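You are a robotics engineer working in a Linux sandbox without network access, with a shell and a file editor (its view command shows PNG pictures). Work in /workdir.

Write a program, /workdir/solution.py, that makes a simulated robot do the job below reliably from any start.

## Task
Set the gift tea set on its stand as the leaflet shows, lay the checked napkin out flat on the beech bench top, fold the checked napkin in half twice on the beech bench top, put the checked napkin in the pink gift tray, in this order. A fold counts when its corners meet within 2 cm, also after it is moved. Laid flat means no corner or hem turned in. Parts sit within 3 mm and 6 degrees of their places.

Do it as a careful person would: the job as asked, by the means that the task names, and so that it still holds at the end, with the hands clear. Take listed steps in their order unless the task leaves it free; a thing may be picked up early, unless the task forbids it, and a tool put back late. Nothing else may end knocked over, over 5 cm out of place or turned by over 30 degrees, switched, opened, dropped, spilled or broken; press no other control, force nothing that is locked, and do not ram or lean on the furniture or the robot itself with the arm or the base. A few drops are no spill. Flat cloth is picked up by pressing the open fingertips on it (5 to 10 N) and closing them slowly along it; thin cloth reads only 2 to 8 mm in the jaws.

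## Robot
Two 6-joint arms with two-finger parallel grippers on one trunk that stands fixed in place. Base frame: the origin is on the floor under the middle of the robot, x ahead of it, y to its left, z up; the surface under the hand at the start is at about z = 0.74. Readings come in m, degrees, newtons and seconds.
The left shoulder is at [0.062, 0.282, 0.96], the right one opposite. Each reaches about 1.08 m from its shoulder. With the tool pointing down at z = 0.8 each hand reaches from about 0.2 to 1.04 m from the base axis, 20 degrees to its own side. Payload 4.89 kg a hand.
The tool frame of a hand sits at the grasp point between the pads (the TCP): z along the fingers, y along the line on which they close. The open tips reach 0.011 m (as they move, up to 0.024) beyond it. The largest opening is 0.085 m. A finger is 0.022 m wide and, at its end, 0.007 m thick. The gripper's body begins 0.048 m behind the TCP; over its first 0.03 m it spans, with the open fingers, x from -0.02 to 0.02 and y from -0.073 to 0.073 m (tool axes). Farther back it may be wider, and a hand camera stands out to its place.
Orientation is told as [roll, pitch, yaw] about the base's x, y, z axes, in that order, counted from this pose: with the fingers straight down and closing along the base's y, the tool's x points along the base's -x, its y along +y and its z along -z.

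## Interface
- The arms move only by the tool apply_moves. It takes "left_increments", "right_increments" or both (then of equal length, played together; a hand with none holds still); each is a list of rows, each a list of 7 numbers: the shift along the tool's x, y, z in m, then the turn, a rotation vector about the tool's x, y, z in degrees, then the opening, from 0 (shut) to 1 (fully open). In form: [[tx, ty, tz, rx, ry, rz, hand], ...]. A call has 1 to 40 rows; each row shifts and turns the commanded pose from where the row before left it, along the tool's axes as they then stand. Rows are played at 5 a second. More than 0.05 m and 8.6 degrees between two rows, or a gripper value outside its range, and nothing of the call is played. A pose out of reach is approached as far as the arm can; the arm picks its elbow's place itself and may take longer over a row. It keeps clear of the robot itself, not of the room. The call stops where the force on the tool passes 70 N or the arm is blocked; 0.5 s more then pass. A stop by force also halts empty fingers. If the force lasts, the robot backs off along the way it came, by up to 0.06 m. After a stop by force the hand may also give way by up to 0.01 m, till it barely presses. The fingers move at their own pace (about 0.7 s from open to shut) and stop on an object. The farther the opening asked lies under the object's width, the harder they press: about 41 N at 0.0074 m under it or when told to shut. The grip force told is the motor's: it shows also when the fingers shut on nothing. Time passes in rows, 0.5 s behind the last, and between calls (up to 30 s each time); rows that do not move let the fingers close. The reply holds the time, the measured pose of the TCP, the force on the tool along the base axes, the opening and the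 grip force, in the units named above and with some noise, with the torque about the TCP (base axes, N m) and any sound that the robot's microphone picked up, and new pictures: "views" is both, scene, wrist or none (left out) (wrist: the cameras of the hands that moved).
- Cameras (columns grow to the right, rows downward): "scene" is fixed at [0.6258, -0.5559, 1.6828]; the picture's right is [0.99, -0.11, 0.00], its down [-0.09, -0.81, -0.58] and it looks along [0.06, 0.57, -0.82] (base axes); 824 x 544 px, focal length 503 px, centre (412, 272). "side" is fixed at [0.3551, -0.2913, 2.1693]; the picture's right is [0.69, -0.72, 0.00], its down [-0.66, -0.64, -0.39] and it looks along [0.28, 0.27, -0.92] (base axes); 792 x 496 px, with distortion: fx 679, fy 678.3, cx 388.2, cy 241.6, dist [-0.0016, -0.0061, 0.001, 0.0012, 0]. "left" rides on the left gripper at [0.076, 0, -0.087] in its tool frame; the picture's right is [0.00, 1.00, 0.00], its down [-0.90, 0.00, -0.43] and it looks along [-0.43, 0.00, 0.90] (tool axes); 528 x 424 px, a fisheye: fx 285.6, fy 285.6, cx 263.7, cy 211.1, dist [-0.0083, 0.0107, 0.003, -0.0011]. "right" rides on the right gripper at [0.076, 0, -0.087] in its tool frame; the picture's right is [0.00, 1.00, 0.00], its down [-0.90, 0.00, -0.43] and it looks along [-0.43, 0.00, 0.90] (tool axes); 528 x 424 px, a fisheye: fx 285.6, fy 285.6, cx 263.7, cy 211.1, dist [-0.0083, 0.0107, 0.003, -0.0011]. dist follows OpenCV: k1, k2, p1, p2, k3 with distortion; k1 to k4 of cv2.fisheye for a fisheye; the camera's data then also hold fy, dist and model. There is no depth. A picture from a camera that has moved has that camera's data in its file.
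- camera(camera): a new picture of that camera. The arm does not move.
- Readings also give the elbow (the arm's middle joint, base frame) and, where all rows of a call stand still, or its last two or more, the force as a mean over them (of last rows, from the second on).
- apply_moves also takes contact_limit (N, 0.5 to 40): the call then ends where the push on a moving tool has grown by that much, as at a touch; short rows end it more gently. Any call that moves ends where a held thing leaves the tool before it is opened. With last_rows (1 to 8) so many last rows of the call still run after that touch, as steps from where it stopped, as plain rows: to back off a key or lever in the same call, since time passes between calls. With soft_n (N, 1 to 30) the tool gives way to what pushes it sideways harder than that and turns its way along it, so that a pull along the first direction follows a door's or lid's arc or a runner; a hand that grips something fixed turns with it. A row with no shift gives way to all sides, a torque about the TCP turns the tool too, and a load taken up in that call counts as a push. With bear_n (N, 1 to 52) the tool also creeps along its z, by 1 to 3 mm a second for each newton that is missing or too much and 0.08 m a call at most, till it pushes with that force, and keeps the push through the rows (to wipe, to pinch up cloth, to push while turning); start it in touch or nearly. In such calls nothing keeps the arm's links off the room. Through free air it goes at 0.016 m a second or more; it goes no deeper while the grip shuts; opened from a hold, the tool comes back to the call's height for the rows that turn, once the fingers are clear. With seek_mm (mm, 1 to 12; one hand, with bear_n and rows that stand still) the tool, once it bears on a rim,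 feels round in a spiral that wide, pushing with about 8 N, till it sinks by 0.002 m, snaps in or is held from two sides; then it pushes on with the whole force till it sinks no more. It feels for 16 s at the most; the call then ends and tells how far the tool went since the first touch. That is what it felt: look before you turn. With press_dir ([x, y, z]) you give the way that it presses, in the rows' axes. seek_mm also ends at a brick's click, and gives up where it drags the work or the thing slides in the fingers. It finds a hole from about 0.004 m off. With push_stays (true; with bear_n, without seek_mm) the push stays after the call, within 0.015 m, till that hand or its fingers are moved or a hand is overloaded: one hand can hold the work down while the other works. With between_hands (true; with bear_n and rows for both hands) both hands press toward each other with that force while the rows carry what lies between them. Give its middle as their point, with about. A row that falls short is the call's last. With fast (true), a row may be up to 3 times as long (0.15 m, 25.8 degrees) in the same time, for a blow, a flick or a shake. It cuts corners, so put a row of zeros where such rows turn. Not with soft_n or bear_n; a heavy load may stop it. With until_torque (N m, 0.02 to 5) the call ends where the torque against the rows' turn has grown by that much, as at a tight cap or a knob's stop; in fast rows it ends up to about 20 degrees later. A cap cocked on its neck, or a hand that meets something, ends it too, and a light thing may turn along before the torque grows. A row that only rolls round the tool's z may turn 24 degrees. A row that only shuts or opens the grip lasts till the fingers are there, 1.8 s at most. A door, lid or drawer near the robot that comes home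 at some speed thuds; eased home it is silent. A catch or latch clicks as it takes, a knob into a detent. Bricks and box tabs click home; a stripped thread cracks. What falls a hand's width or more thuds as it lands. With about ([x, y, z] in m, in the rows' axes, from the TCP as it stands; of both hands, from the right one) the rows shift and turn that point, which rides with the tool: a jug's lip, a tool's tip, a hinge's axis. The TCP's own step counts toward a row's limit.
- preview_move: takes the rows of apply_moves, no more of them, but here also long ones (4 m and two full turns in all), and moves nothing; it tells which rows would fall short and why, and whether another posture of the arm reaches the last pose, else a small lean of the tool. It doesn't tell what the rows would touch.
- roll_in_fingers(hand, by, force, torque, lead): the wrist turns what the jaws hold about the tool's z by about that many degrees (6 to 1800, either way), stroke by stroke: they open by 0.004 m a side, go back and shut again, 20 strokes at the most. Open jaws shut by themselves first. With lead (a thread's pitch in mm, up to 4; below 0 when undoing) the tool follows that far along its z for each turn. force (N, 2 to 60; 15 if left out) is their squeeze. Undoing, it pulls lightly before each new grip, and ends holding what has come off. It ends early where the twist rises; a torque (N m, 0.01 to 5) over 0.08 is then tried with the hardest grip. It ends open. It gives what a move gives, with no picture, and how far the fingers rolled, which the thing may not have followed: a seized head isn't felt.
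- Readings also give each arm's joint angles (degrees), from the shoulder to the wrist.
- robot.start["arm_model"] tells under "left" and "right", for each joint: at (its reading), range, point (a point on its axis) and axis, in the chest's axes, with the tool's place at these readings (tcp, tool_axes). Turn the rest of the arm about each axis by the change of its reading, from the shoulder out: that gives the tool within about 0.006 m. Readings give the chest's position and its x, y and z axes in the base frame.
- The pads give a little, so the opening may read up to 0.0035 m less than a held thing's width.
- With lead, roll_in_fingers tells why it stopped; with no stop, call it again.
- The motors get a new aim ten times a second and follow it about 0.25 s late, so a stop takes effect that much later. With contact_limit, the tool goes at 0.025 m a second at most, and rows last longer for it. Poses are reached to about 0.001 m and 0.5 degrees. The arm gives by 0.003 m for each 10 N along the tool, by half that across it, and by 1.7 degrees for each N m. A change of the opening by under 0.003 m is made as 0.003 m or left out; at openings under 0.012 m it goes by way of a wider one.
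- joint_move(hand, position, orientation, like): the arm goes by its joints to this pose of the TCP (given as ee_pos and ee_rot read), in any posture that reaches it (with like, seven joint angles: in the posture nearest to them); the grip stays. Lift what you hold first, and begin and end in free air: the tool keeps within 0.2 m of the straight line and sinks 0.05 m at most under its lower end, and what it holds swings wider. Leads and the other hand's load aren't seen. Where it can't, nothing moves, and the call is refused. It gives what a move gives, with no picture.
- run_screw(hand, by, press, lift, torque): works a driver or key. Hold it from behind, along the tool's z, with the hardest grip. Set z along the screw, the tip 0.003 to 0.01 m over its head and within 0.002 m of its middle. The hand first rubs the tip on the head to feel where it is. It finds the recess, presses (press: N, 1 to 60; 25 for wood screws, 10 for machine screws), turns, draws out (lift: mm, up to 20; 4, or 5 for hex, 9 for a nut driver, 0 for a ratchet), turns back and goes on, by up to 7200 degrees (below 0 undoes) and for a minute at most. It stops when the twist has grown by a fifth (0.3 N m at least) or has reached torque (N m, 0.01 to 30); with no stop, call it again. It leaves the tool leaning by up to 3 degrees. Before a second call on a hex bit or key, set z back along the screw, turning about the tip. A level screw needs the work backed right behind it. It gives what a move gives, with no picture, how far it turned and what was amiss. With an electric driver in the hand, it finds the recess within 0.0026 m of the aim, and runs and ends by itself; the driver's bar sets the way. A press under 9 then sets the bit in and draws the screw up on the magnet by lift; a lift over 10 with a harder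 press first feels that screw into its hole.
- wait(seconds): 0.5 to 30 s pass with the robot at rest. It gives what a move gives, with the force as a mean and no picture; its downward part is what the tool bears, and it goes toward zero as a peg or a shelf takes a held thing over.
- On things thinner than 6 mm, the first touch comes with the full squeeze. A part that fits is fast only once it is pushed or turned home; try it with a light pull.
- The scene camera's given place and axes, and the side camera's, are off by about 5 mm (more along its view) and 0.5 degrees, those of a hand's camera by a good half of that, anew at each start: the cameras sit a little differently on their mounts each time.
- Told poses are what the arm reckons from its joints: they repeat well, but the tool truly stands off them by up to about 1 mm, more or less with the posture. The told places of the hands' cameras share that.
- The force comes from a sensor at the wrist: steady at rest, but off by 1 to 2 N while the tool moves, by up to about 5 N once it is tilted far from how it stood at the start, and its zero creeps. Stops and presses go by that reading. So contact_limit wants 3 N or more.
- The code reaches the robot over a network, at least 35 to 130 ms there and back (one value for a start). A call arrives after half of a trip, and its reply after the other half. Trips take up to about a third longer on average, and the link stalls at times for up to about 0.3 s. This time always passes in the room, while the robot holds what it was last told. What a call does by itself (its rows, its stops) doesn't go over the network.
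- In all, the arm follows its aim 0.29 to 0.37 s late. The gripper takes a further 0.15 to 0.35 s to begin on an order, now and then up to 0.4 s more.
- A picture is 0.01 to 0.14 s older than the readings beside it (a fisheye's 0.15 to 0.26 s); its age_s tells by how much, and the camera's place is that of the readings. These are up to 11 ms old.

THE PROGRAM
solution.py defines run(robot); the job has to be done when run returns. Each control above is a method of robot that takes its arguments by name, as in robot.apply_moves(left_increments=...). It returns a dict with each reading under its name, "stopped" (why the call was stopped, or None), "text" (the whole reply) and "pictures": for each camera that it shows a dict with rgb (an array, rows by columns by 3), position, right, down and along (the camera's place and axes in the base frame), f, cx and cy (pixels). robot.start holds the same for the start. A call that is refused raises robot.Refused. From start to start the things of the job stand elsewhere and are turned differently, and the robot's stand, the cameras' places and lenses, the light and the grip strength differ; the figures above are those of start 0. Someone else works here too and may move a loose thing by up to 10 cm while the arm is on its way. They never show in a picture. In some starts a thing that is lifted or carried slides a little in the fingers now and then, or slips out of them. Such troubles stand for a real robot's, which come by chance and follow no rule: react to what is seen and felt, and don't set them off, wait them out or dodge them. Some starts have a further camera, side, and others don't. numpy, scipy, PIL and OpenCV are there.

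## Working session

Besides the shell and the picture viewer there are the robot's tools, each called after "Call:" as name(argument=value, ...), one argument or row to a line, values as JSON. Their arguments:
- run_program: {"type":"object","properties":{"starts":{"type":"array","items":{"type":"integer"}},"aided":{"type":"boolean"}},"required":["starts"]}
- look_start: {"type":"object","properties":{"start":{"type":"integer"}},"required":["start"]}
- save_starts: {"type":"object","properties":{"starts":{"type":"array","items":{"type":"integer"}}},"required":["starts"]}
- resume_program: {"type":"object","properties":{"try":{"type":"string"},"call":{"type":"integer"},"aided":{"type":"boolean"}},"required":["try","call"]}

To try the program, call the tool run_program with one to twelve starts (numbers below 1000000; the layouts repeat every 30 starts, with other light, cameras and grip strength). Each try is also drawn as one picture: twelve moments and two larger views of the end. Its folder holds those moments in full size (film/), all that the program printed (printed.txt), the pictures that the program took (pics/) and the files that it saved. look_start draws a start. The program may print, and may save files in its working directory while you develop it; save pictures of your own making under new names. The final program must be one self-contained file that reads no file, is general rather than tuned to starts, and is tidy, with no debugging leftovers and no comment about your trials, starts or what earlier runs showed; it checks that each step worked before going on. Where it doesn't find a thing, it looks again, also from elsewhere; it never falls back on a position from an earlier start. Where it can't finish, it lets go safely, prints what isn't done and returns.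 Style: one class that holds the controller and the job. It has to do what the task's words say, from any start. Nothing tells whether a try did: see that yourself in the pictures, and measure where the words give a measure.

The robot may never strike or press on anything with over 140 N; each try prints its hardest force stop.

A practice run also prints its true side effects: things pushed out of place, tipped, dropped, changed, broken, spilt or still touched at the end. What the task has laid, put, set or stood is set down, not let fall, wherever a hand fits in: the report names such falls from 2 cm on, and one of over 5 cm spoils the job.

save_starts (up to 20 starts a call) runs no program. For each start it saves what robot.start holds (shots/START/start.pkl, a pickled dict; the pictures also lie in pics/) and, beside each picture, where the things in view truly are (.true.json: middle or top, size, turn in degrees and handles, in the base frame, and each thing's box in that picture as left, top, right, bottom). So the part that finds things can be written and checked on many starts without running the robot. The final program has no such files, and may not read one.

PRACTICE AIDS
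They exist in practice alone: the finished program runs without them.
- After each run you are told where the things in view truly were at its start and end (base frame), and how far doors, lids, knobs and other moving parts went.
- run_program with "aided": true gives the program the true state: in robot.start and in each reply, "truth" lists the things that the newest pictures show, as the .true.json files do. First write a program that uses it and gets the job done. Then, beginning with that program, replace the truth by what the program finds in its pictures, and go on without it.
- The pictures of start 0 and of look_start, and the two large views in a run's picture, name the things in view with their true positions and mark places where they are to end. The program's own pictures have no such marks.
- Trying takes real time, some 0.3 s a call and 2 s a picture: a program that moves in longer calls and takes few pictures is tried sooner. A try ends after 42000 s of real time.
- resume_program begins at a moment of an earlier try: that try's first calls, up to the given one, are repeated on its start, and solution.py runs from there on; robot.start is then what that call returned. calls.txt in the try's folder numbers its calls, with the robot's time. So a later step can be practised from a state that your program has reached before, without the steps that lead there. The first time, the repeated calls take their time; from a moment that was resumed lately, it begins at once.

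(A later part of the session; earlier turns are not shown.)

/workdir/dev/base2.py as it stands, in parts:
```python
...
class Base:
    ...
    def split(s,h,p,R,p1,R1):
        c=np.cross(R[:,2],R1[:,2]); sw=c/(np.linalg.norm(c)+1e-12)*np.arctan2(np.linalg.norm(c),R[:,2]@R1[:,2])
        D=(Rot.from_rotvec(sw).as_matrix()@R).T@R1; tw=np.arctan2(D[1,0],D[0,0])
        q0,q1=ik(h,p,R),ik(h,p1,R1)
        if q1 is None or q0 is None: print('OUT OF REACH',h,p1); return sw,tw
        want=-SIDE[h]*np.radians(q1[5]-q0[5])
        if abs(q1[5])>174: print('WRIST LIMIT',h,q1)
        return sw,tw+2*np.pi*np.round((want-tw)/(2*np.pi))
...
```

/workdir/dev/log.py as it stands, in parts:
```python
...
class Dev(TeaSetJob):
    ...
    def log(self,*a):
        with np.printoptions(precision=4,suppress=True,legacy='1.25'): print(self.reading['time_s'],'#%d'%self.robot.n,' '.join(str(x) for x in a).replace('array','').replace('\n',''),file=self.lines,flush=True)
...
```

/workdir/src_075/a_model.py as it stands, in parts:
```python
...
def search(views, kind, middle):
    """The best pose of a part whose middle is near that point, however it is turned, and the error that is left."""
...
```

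```bash
cd /workdir && cat > dev/t_aim.py <<'E'
# first fold: all relative to the expected tip; a along the fold's way, s outward
import sys,glob,re,ast,numpy as np
np.set_printoptions(precision=1,suppress=True,linewidth=200)
def arr(s): return np.array([float(x) for x in re.findall(r'-?\d+\.?\d*(?:e-?\d+)?',s)])
def cs(l): return np.array(ast.literal_eval(re.search(r'(\[\[.*\]\])',l)[1]),float)
R={'left':[],'right':[]}
for run in sys.argv[1:]:
  for d in sorted(glob.glob(f'/workdir/runs/{run}_start*')):
    L=open(d+'/log.txt').read().split('\n'); 
    for i,l in enumerate(L):
        if re.search(r'#\d+ flat ',l):
            C=cs(L[i+1]); S={}; O={}; ok=''
            for m in L[i+2:]:
                if 'TROUBLE' in m or 'NAP before' in m: break
                w=m.split()
                if w[2]=='NAP': S[w[3]]=cs(m)
                if w[2]=='offset' and 'pinched' in S: O[w[3]]=arr(m.split(w[3])[1]).reshape(2,3)*[1000,1000,0]
                if w[2]=='aimed': ok=w[3][0]
                if w[2]=='plan': plan=dict((h,e) for h,_,e in ast.literal_eval(m[m.index('['):]))
            if 'settled' not in S: continue
            moved=sorted(np.argsort(-np.abs(S['released'][:,0]-C[:,0]))[:2],key=lambda a:-C[a,1])
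            for h,a in zip(R,moved):
                if h not in O: R[h].append((d[-2:]+' none',None)); continue
                b=min(set(range(4))-set(moved),key=lambda b:abs(C[b,1]-C[a,1])); u=(C[b]-C[a])*[1,1,0]; u/=np.linalg.norm(u); v=np.cross([0,0,1],u); v*=np.sign(v@(C[b]-C.mean(0))); A=np.array([u,v,[0,0,1]]); o,t=O[h]; f=lambda q:'%3d,%3d,%2d'%tuple(q)
                aim=t+0.75*o*(ok=='T')*(np.linalg.norm(o)<28)
                row=[A@o]+[A@(X[b]-t) for X in (C,S['pinched'],S['aim'],S['landed'],S['released'])]+[A@(S[k][a]-aim) for k in ('landed','released','settled')]+[A@(S['settled'][a]-S['settled'][b])]
                R[h].append(('%s %s %d seen %s | bot %s | top %s | err %s'%(d[-2:],ok,plan[h],f(row[0])[:-3],' >'.join(map(f,row[1:6])),' >'.join(map(f,row[6:9])),f(row[9])),row))
for h in R:
    print(h); print('\n'.join(r[0] for r in R[h])); X=np.array([r[1] for r in R[h] if r[1]]); print(np.round(np.median(X,0)).astype(int).tolist())
E
python3 dev/t_aim.py 075
```

```text
left
60 T 45 seen   5,  4 | bot   9,  3,11 >  0,  2,11 >  8,  3,10 > 11,  6,10 > 12,  7, 7 | top -22,-18,11 >-21,-15,14 >-21,-16,14 | err -22,-13, 8
60 T 45 seen   6,  0 | bot   9,  5, 1 >  5,  0, 1 >  8,  0, 1 > 11,  0, 1 > 11,  0, 1 | top -12,-10,23 >-10, -7, 2 >-12, -6, 2 | err -13, -4, 1
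62 T 45 seen  -2,  2 | bot   5,  4, 1 > -4,  4, 1 > -2,  4, 1 > -1,  4, 1 >  0,  5, 1 | top -11,-13,23 > -8, -8,14 >-12,-10, 2 | err -10, -8, 1
65 T 47 seen  -1,  0 | bot   4,  1, 3 >  0,  0, 4 >  0, -1, 4 >  1,  0, 4 >  1,  0, 1 | top -14,-16,20 > -7,-10,10 >  0, -5, 7 | err   0, -3, 6
65 T 43 seen  -8,  4 | bot   3, -1,19 >  0, -5,18 >  1, -4,18 >  2, -3,19 >  7, -1, 6 | top -12,-17,23 > -8, -9,11 > -3, -5,12 | err -11,  2,10
66 T 25 seen   0, -1 | bot   6, -2, 1 >  2, -6, 1 >  7, -6, 1 >  7, -6, 1 >  8, -6, 1 | top -18,-20,12 >-15,-21, 8 >-12,-16,10 | err -15, -8, 9
67 T 45 seen  -1, -3 | bot   5, -1, 1 >  0, -2, 1 >  0, -2, 1 >  0, -2, 1 >  0, -1, 1 | top -12,-18,19 >-10,-11,14 > -5, -7,14 | err  -4, -5,13
67 T 45 seen   0,  1 | bot   6,  4, 9 >  0,  4, 9 >  2,  4, 7 >  5,  3,10 >  6,  4, 9 | top -13, -9,24 >-10, -3,10 >-15, -8, 5 | err -21,-10, 3
68 T 47 seen  -3, -2 | bot   5, -1, 9 > -1,  0, 9 > -2, -1, 9 > -2,  0, 9 >  0,  1, 7 | top -20, -6,27 > -1,  2, 5 >  0,  0, 5 | err  -3,  0, 0
68 T 43 seen   9,  5 | bot  -3, -1,20 > -8, -2,20 > 14, -3,20 > 22, -4,20 > 22, -4,20 | top -15,-15,26 >-15,  0, 8 >-13,  5, 5 | err -35, 12,-8
68 T 47 seen  -1, -6 | bot   4, -3, 1 >  0, -6, 1 >  0, -6, 1 >  0, -6, 1 >  0, -6, 1 | top -13,-17,21 > -7, -8,13 > -1, -2, 9 | err   0,  1, 8
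69 T 45 seen  -6, -2 | bot   1,  0, 4 > -4,  0, 4 > -5,  0, 4 > -5,  0, 5 > -5,  0, 5 | top -13,-15,20 > 16, -4, 1 > 17, -4, 1 | err  18, -6,-5
69 T 52 seen   1,  1 | bot   4,  2, 1 >  0,  0, 1 >  3,  1, 1 >  4,  2, 1 >  8,  1, 1 | top -13,-16,23 > -5, -5,11 > -5, -7,11 | err  -7, -4,10
72 T 47 seen  -5, -3 | bot   3, -2, 6 > -2, -2, 6 > -4, -3, 6 > -5, -4,11 > -4, -3, 6 | top -19,-18,15 > -5,-10,22 >  0,  0, 9 | err   1,  2, 6
73 T 45 seen  -2,  1 | bot  11, -1, 1 > -1,  2, 1 > -2,  2, 1 >  6, -1, 1 >  7,  0, 1 | top -22,-13,15 >  1, -4, 9 >  2,  0, 1 | err  -1,  1, 0
73 T 45 seen   2, -2 | bot   9, -1, 1 >  3, -2, 1 >  4, -2, 1 >  3, -1, 1 >  4,  0, 1 | top -13,-13,20 >  1,  3, 5 > -1,  1, 5 | err  -2,  5, 4
74 T 32 seen   5,  4 | bot   1,  2, 4 > -2,  4, 4 >  5,  4, 4 >  5,  4, 4 >  6,  4, 2 | top -16,-21,14 >-16,-15,17 > -3, -1,13 | err  -4,  0,12
74 T 35 seen   1,  5 | bot   6,  6, 4 >  1,  6, 4 >  2,  6, 4 >  5,  7, 4 >  6,  7, 4 | top -14,-17,20 >-13, -8,16 > -9, -6,13 | err  -8, -3,11
75 T 47 seen  -4,  2 | bot   7,  4, 8 > -1,  3, 8 > -2,  2, 8 > -2,  2, 8 > -2,  3, 6 | top -20,-16,17 >  1, -4, 9 > -1, -5, 6 | err   3, -2, 2
75 T 45 seen  -4,  2 | bot   5,  5, 1 > -3,  4, 1 > -5,  4, 1 > -3,  4, 1 > -1,  4, 1 | top -11, -9,24 > -6, -1,14 >  1,  9, 3 | err  -7,  1, 2
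76 T 35 seen  -1,  4 | bot   9,  7, 2 > -1,  6, 2 > -1,  6, 1 >  4,  6, 2 >  4,  6, 1 | top -20,-15,15 >  3,  3, 8 >  0,  4, 3 | err   0,  6, 2
76 T 35 seen -12,-10 | bot  -4, -2,11 >-13,  0,11 >-18,  0,11 >-30, -5,16 >-29, -5,15 | top -18,-16,17 >-55, -4, 5 >-51,-28, 6 | err -38, -4,-7
[[-1, 1, 0], [6, 1, 4], [-1, 1, 4], [1, 0, 4], [3, 0, 4], [5, 1, 2], [-15, -17, 20], [-8, -6, 10], [-3, -5, 6], [-6, -3, 4]]
right
60 T 45 seen  -3, -3 | bot   6,  0, 1 >  0, -1, 1 > -2, -2, 1 > -4, -4, 1 > -3, -4, 1 | top -18,-20,13 > -1, -2,13 > -1,  3, 6 | err   2,  7, 5
60 T 45 seen  -4, -4 | bot   0, -8, 9 > -5, -6, 9 > -5, -6, 9 > -5, -7, 9 > -5, -6, 9 | top -15,-17,16 > -8,  0, 5 >-10,  3, 2 | err -11,  2,-5
62 T 35 seen  -3, -4 | bot   1,  1,13 > -5,  1,12 > -5,  1,12 > -7,  2,13 > -2,  3, 6 | top -16,-11,27 >  0,  2, 6 >  1,  2, 2 | err   3,  2, 0
65 T 45 seen  -5, -5 | bot   3, -3, 8 > -3, -2, 9 > -3, -2, 8 > -3, -3,10 > -1,  0, 5 | top -12,-16,19 >  1, -2, 4 >  0, -1, 3 | err   1, -1, 0
65 T 45 seen  -3, -3 | bot   2, -2,10 > -3,  0,10 > -4,  0,10 > -4,  0,10 > -2,  0, 9 | top -13, -9,24 >  8,  4, 9 >  8,  3, 1 | err   8,  0,-1
66 T 32 seen  -8, -3 | bot   1, -4, 1 > -7,  0, 1 > -8, -1, 1 >-11,  0, 1 >-10, -1, 1 | top -11,-17,21 > -1, -4,22 >  0,  0, 6 | err   3, -2, 5
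67 T 45 seen  -2, -2 | bot   3, -4, 1 > -2, -3, 1 >  0, -3, 1 > -1, -3, 1 >  0, -2, 1 | top -10,-17,21 >  3,  0, 6 >  0,  0, 1 | err   0,  3, 0
67 T 45 seen  -5, -6 | bot  -2,  1,13 > -8,  1,12 > -8,  1,12 > -8,  0,12 > -7,  0,12 | top  -6,-16,23 >  4,  3,14 >  4,  4, 3 | err  13,  0, 1
68 T 45 seen   6,  0 | bot   5,  3, 6 >  0,  2, 6 >  7,  2, 6 >  7,  2, 5 >  7,  2, 5 | top -14,-13,20 >-10, -5,14 > -4, -2,12 | err  -3,  0,10
68 T 45 seen  -9,-15 | bot   1, -3,16 > -5, -3,15 >-12, -4,16 >-13, -5,18 >-12, -5,18 | top -16,-16,16 > -3, -1,18 > -2,  0, 4 | err   0, -9,-2
68 T 47 seen  -6, -2 | bot   0, -2, 1 > -6,  0, 1 > -6,  0, 1 > -6,  0, 1 > -5,  0, 1 | top -19,-19,16 > -2, -1,14 > -5,  0, 8 | err   0,  0, 7
69 T 47 seen  -2, -1 | bot   1,  0, 7 > -2,  0, 7 >  0,  0, 7 >  0,  0, 7 >  0,  0, 7 | top -16,-18,21 > -3, -9,16 >  5, -2,10 | err   5,  0, 7
69 T 47 seen  -3, -2 | bot   2,  0, 1 > -2,  1, 1 > -4,  1, 1 > -3, -1, 1 > -2,  0, 1 | top -18,-10,22 >  2,  1, 6 >  0, -1, 1 | err   1, -1, 0
72 T 47 seen   2, -1 | bot   4,  0, 2 >  0,  0, 2 >  4,  0, 2 >  4,  0, 2 >  4,  0, 2 | top -14,-15,23 > -7, -7,10 > -7, -7, 2 | err  -8, -7, 1
73 T 45 seen   1, -4 | bot   5,  1, 4 > -1, -2, 4 >  4, -3, 4 >  5, -1, 4 >  5, -1, 3 | top -21,-18,11 >-15,-13,16 >  0, -2, 3 | err   0, -1, 0
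73 T 45 seen   5,  2 | bot  11,  4, 4 >  5,  4, 4 >  6,  3, 4 >  7,  3, 4 >  7,  3, 6 | top -19,-18,13 >-17,-15,17 > -4, -8, 8 | err  -2, -6, 5
74 T 47 seen -10,-10 | bot   0, -5, 1 > -6, -6, 1 >-11, -7, 1 >-11, -7, 1 >-11, -6, 1 | top -18, -7,23 >  4,  2, 7 >  5, -1, 1 | err   8,  0,-1
74 T 47 seen  -5, -6 | bot   1, -5, 5 > -4, -6, 5 > -4, -5, 5 > -4, -6, 5 > -4, -5, 5 | top -18,-18,16 >  0, -8,20 > -1, -7,23 | err   1, -5,16
75 T 52 seen   3,  3 | bot  11,  0, 2 >  5,  2, 2 >  7,  2, 1 >  9,  1, 1 >  9,  1, 1 | top -12,-10,31 >  2, -5, 2 >  1, -5, 2 | err   0,  0, 1
75 T 43 seen  -9, -8 | bot  -6, -4, 8 >-14, -3, 8 >-13, -3, 8 >-11, -2, 8 >-12, -1, 8 | top -11,-18,31 >  5, -3, 4 >  2,-13,12 | err   8, -6, 2
76 T 35 seen  -4, -2 | bot   5,  0, 1 > -3,  0, 1 > -3,  0, 1 > -3,  0, 1 > -3,  0, 1 | top -10,-15,28 >  4, -3, 1 >  3, -3, 1 | err   6, -2, 0
76 T 20 seen   1, -3 | bot   0,  0, 1 > -5, -3, 1 >  4, -3, 1 >  8, -1, 1 >  9, -2, 1 | top -17,-17,12 >-14,-26, 2 > 17,-10, 1 | err -19,-26, 0
[[-4, -3, 0], [2, -1, 4], [-4, 0, 4], [-4, -1, 4], [-4, -1, 4], [-3, -1, 4], [-16, -17, 21], [-1, -3, 10], [0, -2, 3], [1, -1, 0]]
```

```bash
cd /workdir && wc -l src/*.py && cat src/g_fold.py
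```

```text
   227 src/a_head.py
   178 src/a_model.py
   267 src/b_motion.py
   149 src/c_scene.py
   381 src/d_tea.py
    74 src/e_tray.py
   456 src/f_cloth.py
   200 src/g_fold.py
    51 src/h_job.py
  1983 total

    # ------------------------------------------------------------------ folding the napkin

    def fold_arc(self, hand, start, a, b, end):
        """Poses that carry a pinched point in an arc from a to b."""
        arc = np.radians(np.linspace(0, 180, 9)[1:])
        points = [level(a + (b - a) * (1 - np.cos(t)) / 2, BENCH + 0.008 + 0.32 * np.linalg.norm(b - a) * np.sin(t)) for t in arc]
        return [self.touching(point, pose[1]) for point, pose in zip(points, between(hand, start, end, np.minimum(arc / 2.7, 1)))]

    def landing_ways(self, hand, point, out, outer):
        """Costs and poses of a hand that leans out over the point with that finger (1 or -1) below."""
        ways = [(2 * (45 - lean) + abs(tilt), self.touching(point, turn(out, tilt) @ tool(outer * np.cross(UP, out), out, lean)))
                for lean in (45, 32, 20) for tilt in (0, 15, -15, 30, -30)]
        return [(cost, pose) for cost, pose in ways
                if all(reach(hand, *station[hand]) and self.clear(station) for station in [{hand: pose}, *self.release({hand: pose})])]

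    def plan_fold(self, points):
        """Grips, targets and stations that carry the first two corners over onto the opposite ones; or None.

        The parts in the fingers unroll onto these corners; the pinches draw the napkin a little toward themselves."""
        hands = ("left", "right") if points[0, 1] > points[1, 1] else ("right", "left")
        spots, targets = ([self.corner_of(points, i) for i in pair] for pair in ((0, 1), (3, 2)))
        held = [level(spot["tip"] + GATHER * spot["inward"], BENCH + 0.012) for spot in spots]
        back = unit(points[0] - points[3])
        targets = [{**target, "tip": target["tip"] + 0.008 * target["inward"] + 0.003 * back} for target in targets]
        landings = [level(target["tip"] + (GATHER - 0.012) * target["inward"] + 0.0035 * back, BENCH + 0.008) for target in targets]
        plans = []
        for fingers in itertools.product((1, -1), repeat=2):
            starts = [[(4 * angle(axes[:, 2], -UP), self.touching(point, axes)) for axes in self.pinch_ways(hand, spot, (0, 15, -15, 30, -30))
                       if finger * axes[:, 1] @ spot["inward"] > 0] for hand, spot, point, finger in zip(hands, spots, held, fingers)]
            ends = [self.landing_ways(hand, point, -target["inward"], finger)
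                    for hand, target, point, finger in zip(hands, targets, landings, fingers)]
            starts, ends = (sorted(((a[0] + b[0], dict(zip(hands, (a[1], b[1])))) for a, b in itertools.product(*ways)),
                                   key=lambda pair: pair[0]) for ways in (starts, ends))
            starts = itertools.islice((pair for pair in starts if self.free(pair[1])), 6)
            ends = itertools.islice((pair for pair in ends if all(map(self.free, [pair[1], *self.release(pair[1])]))), 5)
            plans += [(a[0] + b[0], a[1], b[1]) for a, b in itertools.product(starts, ends)]
        for _, start, end in sorted(plans, key=lambda plan: plan[0]):
            arcs = [self.fold_arc(hand, start[hand], a, b, end[hand]) for hand, a, b in zip(hands, held, landings)]
            stations = [start, *(dict(zip(hands, pair)) for pair in zip(*arcs))]
            way = [*stations, *self.release(end), stations[4]]
            if all(abs(turns(hand, start[hand], end[hand])[1]) < 150 for hand in SIDE) and self.carriable(way) and self.rehearse(way):
                self.log('plan',round(_),[(h,round(angle(start[h][1][:,2],-UP)),round(angle(end[h][1][:,2],-UP))) for h in hands])
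                return {hand: (spot, start[hand][1]) for hand, spot in zip(hands, spots)}, dict(zip(hands, targets)), stations
        return None

    def aim_fold(self, targets, stations):
        """These last stations of the first fold, shifted toward where the corners below lie by now."""
        offsets = {hand: self.tip_offset(hand, target, 0.028) for hand, target in targets.items()}
        self.nap('aim')
        aimed = [{hand: (p if offsets[hand] is None else p + 0.75 * offsets[hand], axes) for hand, (p, axes) in station.items()}
                 for station in stations]
        self.log('aimed',self.carriable(aimed + self.release(aimed[-1])))
        return aimed if self.carriable(aimed + self.release(aimed[-1])) else stations

    def see_folded(self, sides, slacks, close=False):
        """The folded napkin's figure, the edge with the first fold first; its length and width must be about these."""
        shape = self.quadrangle(self.see_napkin())
        if shape:
            first = np.argmax((shape["points"] + np.roll(shape["points"], -1, 0)) @ self.spine)
            points = np.roll(shape["points"], -first, 0)
            shape = self.see_closely(points, (points[:2] + points[:1:-1]) / 2) if close else {key: np.roll(shape[key], -first, 0) for key in shape}
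        self.log('folded',shape and (shape['sides'],shape['lack'],np.round(shape['bay'],4)))
        if not shape or (np.abs(shape["sides"].reshape(2, 2) - sides) > np.add(slacks, self.leniency)).any():
            raise Trouble("the napkin's edges do not meet")
        return shape

    @staticmethod
    def right_first(shape):
        """Corners of the folded napkin in the order: right loose, right on the first fold, left on it, left loose."""
        points = shape["points"]
        return points[[2, 1, 0, 3] if points[1, 1] < points[0, 1] else [3, 0, 1, 2]]

    def fold_first(self):
        """Lays the napkin out and folds it in half, if possible toward the robot."""
        points = self.lay_out()
        self.log('flat',points); self.frame=None; self.nap('flat')
        for corners in sorted((np.roll(points, -edge, 0) for edge in range(4)), key=lambda c: (c[3] - c[0])[0])[::3]:
            plan = self.plan_fold(corners)
            if plan:
                break
        else:
            self.open_up(self.see_napkin(), 0)
            raise Trouble("the arms do not reach for the first fold")
        grips, targets, stations = plan
        self.pinch(grips, exact=True)
        self.nap('pinched')
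        self.follow(stations[:7] + 2 * stations[6:7], 0.02)
        landing = self.aim_fold(targets, stations[7:])
        self.follow(landing, 0.02)
        self.nap('landed')
        self.let_go(landing[-1], stations[4])
        self.nap('released')
        self.napkin, self.spine = (corners.mean(0) + corners[2:].mean(0)) / 2, unit(corners[0] - corners[3])
        self.settle_corners(self.see_folded((NAPKIN, NAPKIN / 2), 0.025), (2, 3), 2)
        self.nap('settled')
        self.length = self.see_folded((NAPKIN, NAPKIN / 2), (0.013, 0.009), close=True)["sides"][::2].mean()

    def shove(self, point, direction, goal, goal_direction):
        """Presses the open fingertips on the folded napkin and slides it along the bench with them."""
        ways = []
        for side, lean in itertools.product((1, -1), (0, 15, -15)):
            start, end = (self.touching(level(p, BENCH + 0.005), tool(side * d, d, lean), 1.0) for p, d in ((point, direction), (goal, goal_direction)))
            stations = [{"right": pose} for pose in (self.aloft(start, BENCH + 0.05), start, end, self.aloft(end, BENCH + 0.05))]
            if self.carriable(stations) and self.clear(stations[1], 1.0) and self.clear(stations[2], 1.0):
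                ways.append((self.effort("right", start) + 10 * abs(lean), stations))
        if not ways:
            raise Trouble("the arm does not reach to slide the napkin")
        above, start, end, _ = (station["right"] for station in min(ways, key=lambda way: way[0])[1])
        self.travel({"right": above}, 1.0, BENCH + 0.05)
        self.go("right", self.to(*start, rows=3))
        self.go("right", self.to(rows=8), self.to(*end), self.to(rows=2), step=0.012, degrees=2, bear_n=4)
        self.go("right", self.to(self.pose("right")[0] + 0.05 * UP, rows=4))

    def slide_to_edge(self, x, overhang):
        """Slides the folded napkin to that x, till its right end hangs over the bench's edge.

        Returns the point where that end is to be taken, the length beyond it, the way to the left end, and that end."""
        edge, length = self.right_edge - 0.011, self.length
        self.park("left")
        for attempt in range(4):
            points = self.right_first(self.see_folded((length - 0.025, NAPKIN / 2), (0.04, 0.02), close=attempt > 0 and length > 0.2))
            along = unit(points[2:].sum(0) - points[:2].sum(0))
            far_end = points[3] + 0.45 * (points[2] - points[3])
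            on_bench = (far_end[1] - edge + 0.004) / along[1]
            self.log('depth',length-on_bench,length,along)
            self.frame=(points[3],unit(points[3]-points[0]),unit(points[2]-points[3])); self.nap('before' if length>0.2 else 'slid')
            missing = overhang - (length - on_bench)
            if abs(missing) < 0.005 and abs(far_end[0] - x) < 0.03 and along[1] > 0.99:
                return level(far_end - on_bench * along, BENCH + 0.002), length - on_bench, along, far_end
            goal = np.array([x, edge + 0.065 - overhang - min(0.1 * missing, 0.005), BENCH])
            self.park("left")
            self.shove(points[2:].mean(0) - (length - 0.065) * along, along, goal, heading(90))
            self.napkin = goal + (length / 2 - 0.065) * heading(90)
        raise Trouble("the napkin could not be slid over the edge")

    @staticmethod
    def leaning(point, along, side, pitch, opening=0.0):
        """Station of the right hand with its lower fingertip at the point, leaning by pitch toward along."""
        axes = tool(side * np.cross(UP, along), along, pitch)
        return {"right": (point - tip_reach(opening) * axes[:, 2] + opening * JAWS / 2 * np.sign(axes[2, 1]) * axes[:, 1], axes)}

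    def carry_from_edge(self, grip, along, path, pitches, back):
        """Takes the overhanging end by its faces, turns it over on the path (way along, height, share of the turn) and lets go."""
        for final, first, side in itertools.product(pitches, (-72, -62), (1, -1)):
            scoop = [self.leaning(grip - out * along + z * UP, along, side, first, opening) for out, z, opening in
                     ((0.06, 0.1, 0.8), (0.06, -0.042, 0.8), (0, -0.042, 0.8), (0, -0.012, 0.8), (0, -0.002, 0.4), (0, 0, 0))]
            stations = [self.leaning(grip + way * along + z * UP, along, side, first + share * (final - first)) for way, z, share in path]
            leaving = self.release(stations[-1], back)
            if (self.carriable(scoop + stations + leaving) and all(self.clear(station, tray=False) for station in stations + leaving)
                    and self.rehearse(scoop + stations + leaving)):
                self.log('turning',first,final,side)
                break
        else:
            raise Trouble("the arm does not reach to carry the napkin from the edge")
        self.travel(scoop[0], 0.8)
        self.follow(scoop[1:3], 0.015)
        self.go("right", *(self.to(*station["right"], opening, 4) for station, opening in zip(scoop[3:], (0.8, 0.4, 0))), self.to(rows=3))
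        self.log('edge grip',self.width('right'),self.force('right'))
        if not self.holding("right"):
            raise Trouble("the napkin's end was missed")
        self.follow(stations, 0.02); self.nap('arc')
        self.let_go(stations[-1], leaving[-1], back)

    def fold_second(self):
        """Folds the right end of the once folded napkin onto the left one, and presses the loose corners down."""
        grip, depth, along, far_end = self.slide_to_edge(self.napkin[0], 0.017)
        chord = (far_end - grip) @ along - depth - 0.007
        path = [(chord * (1 - np.cos(t)) / 2, 0.011 * (1 - np.cos(t)) / 2 + 0.42 * chord * np.sin(t), np.interp(t, (0.3, 2.7), (0, 1)))
                for t in np.radians(np.linspace(0, 180, 13)[1:])]
        self.carry_from_edge(grip, along, path, (50, 40, 30), 0.045)
        self.nap('released2')
        self.napkin = far_end - NAPKIN / 4 * along
        self.settle(self.corner_of(self.right_first(self.see_folded(NAPKIN / 2, 0.03)), 3), 0.0, 0.0, 0.005)
        self.nap('smoothed')
        self.length = self.see_folded(NAPKIN / 2, 0.012)["sides"][::2].mean()

    def put_in_tray(self):
        """Takes the napkin by its second fold at the bench's edge and turns it over into the tray, slid up behind it."""
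        x = self.front + 0.1
        grip, _, along, far_end = self.slide_to_edge(x, 0.022)
        cloth = np.linspace(grip, far_end, 8)[:, None] + np.outer(np.linspace(-0.082, 0.082, 8), np.cross(UP, along))
        self.slide_tray((level(far_end + (TRAY[0] + 0.03) * along, BENCH), bearing_of(along) - 90), cloth.reshape(-1, 3))
        grip, depth, along, _ = self.slide_to_edge(x, 0.022)
        if abs(np.cross(along, self.tray[0] - grip)[2]) > 0.018:
            raise Trouble("the tray does not stand behind the napkin")
        end = (self.tray[0] - grip) @ along + NAPKIN / 4 - depth
        path = [(0.01, 0.04, 0.1), (0.05, 0.08, 0.3), (0.12, 0.1, 0.55), (0.19, 0.095, 0.8), (0.25, 0.07, 1), (end - 0.015, 0.055, 1), (end, 0.016, 1)]
        self.carry_from_edge(grip, along, path, (43, 35, 25), 0.03)
        self.nap('loaded')
        self.check_tray()

    def check_tray(self):
        """Makes sure that the napkin lies within the tray's walls and is still folded."""
        self.napkin = self.tray[0]
        points = self.see_folded(NAPKIN / 2, 0.012)["points"]
        self.see_tray()
        self.log('in tray',(points - self.tray[0]) @ turn(UP, self.tray[1]))
        if np.abs((points - self.tray[0]) @ turn(UP, self.tray[1])).max() > TRAY[0]:
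            raise Trouble("the napkin does not lie in the tray")
```

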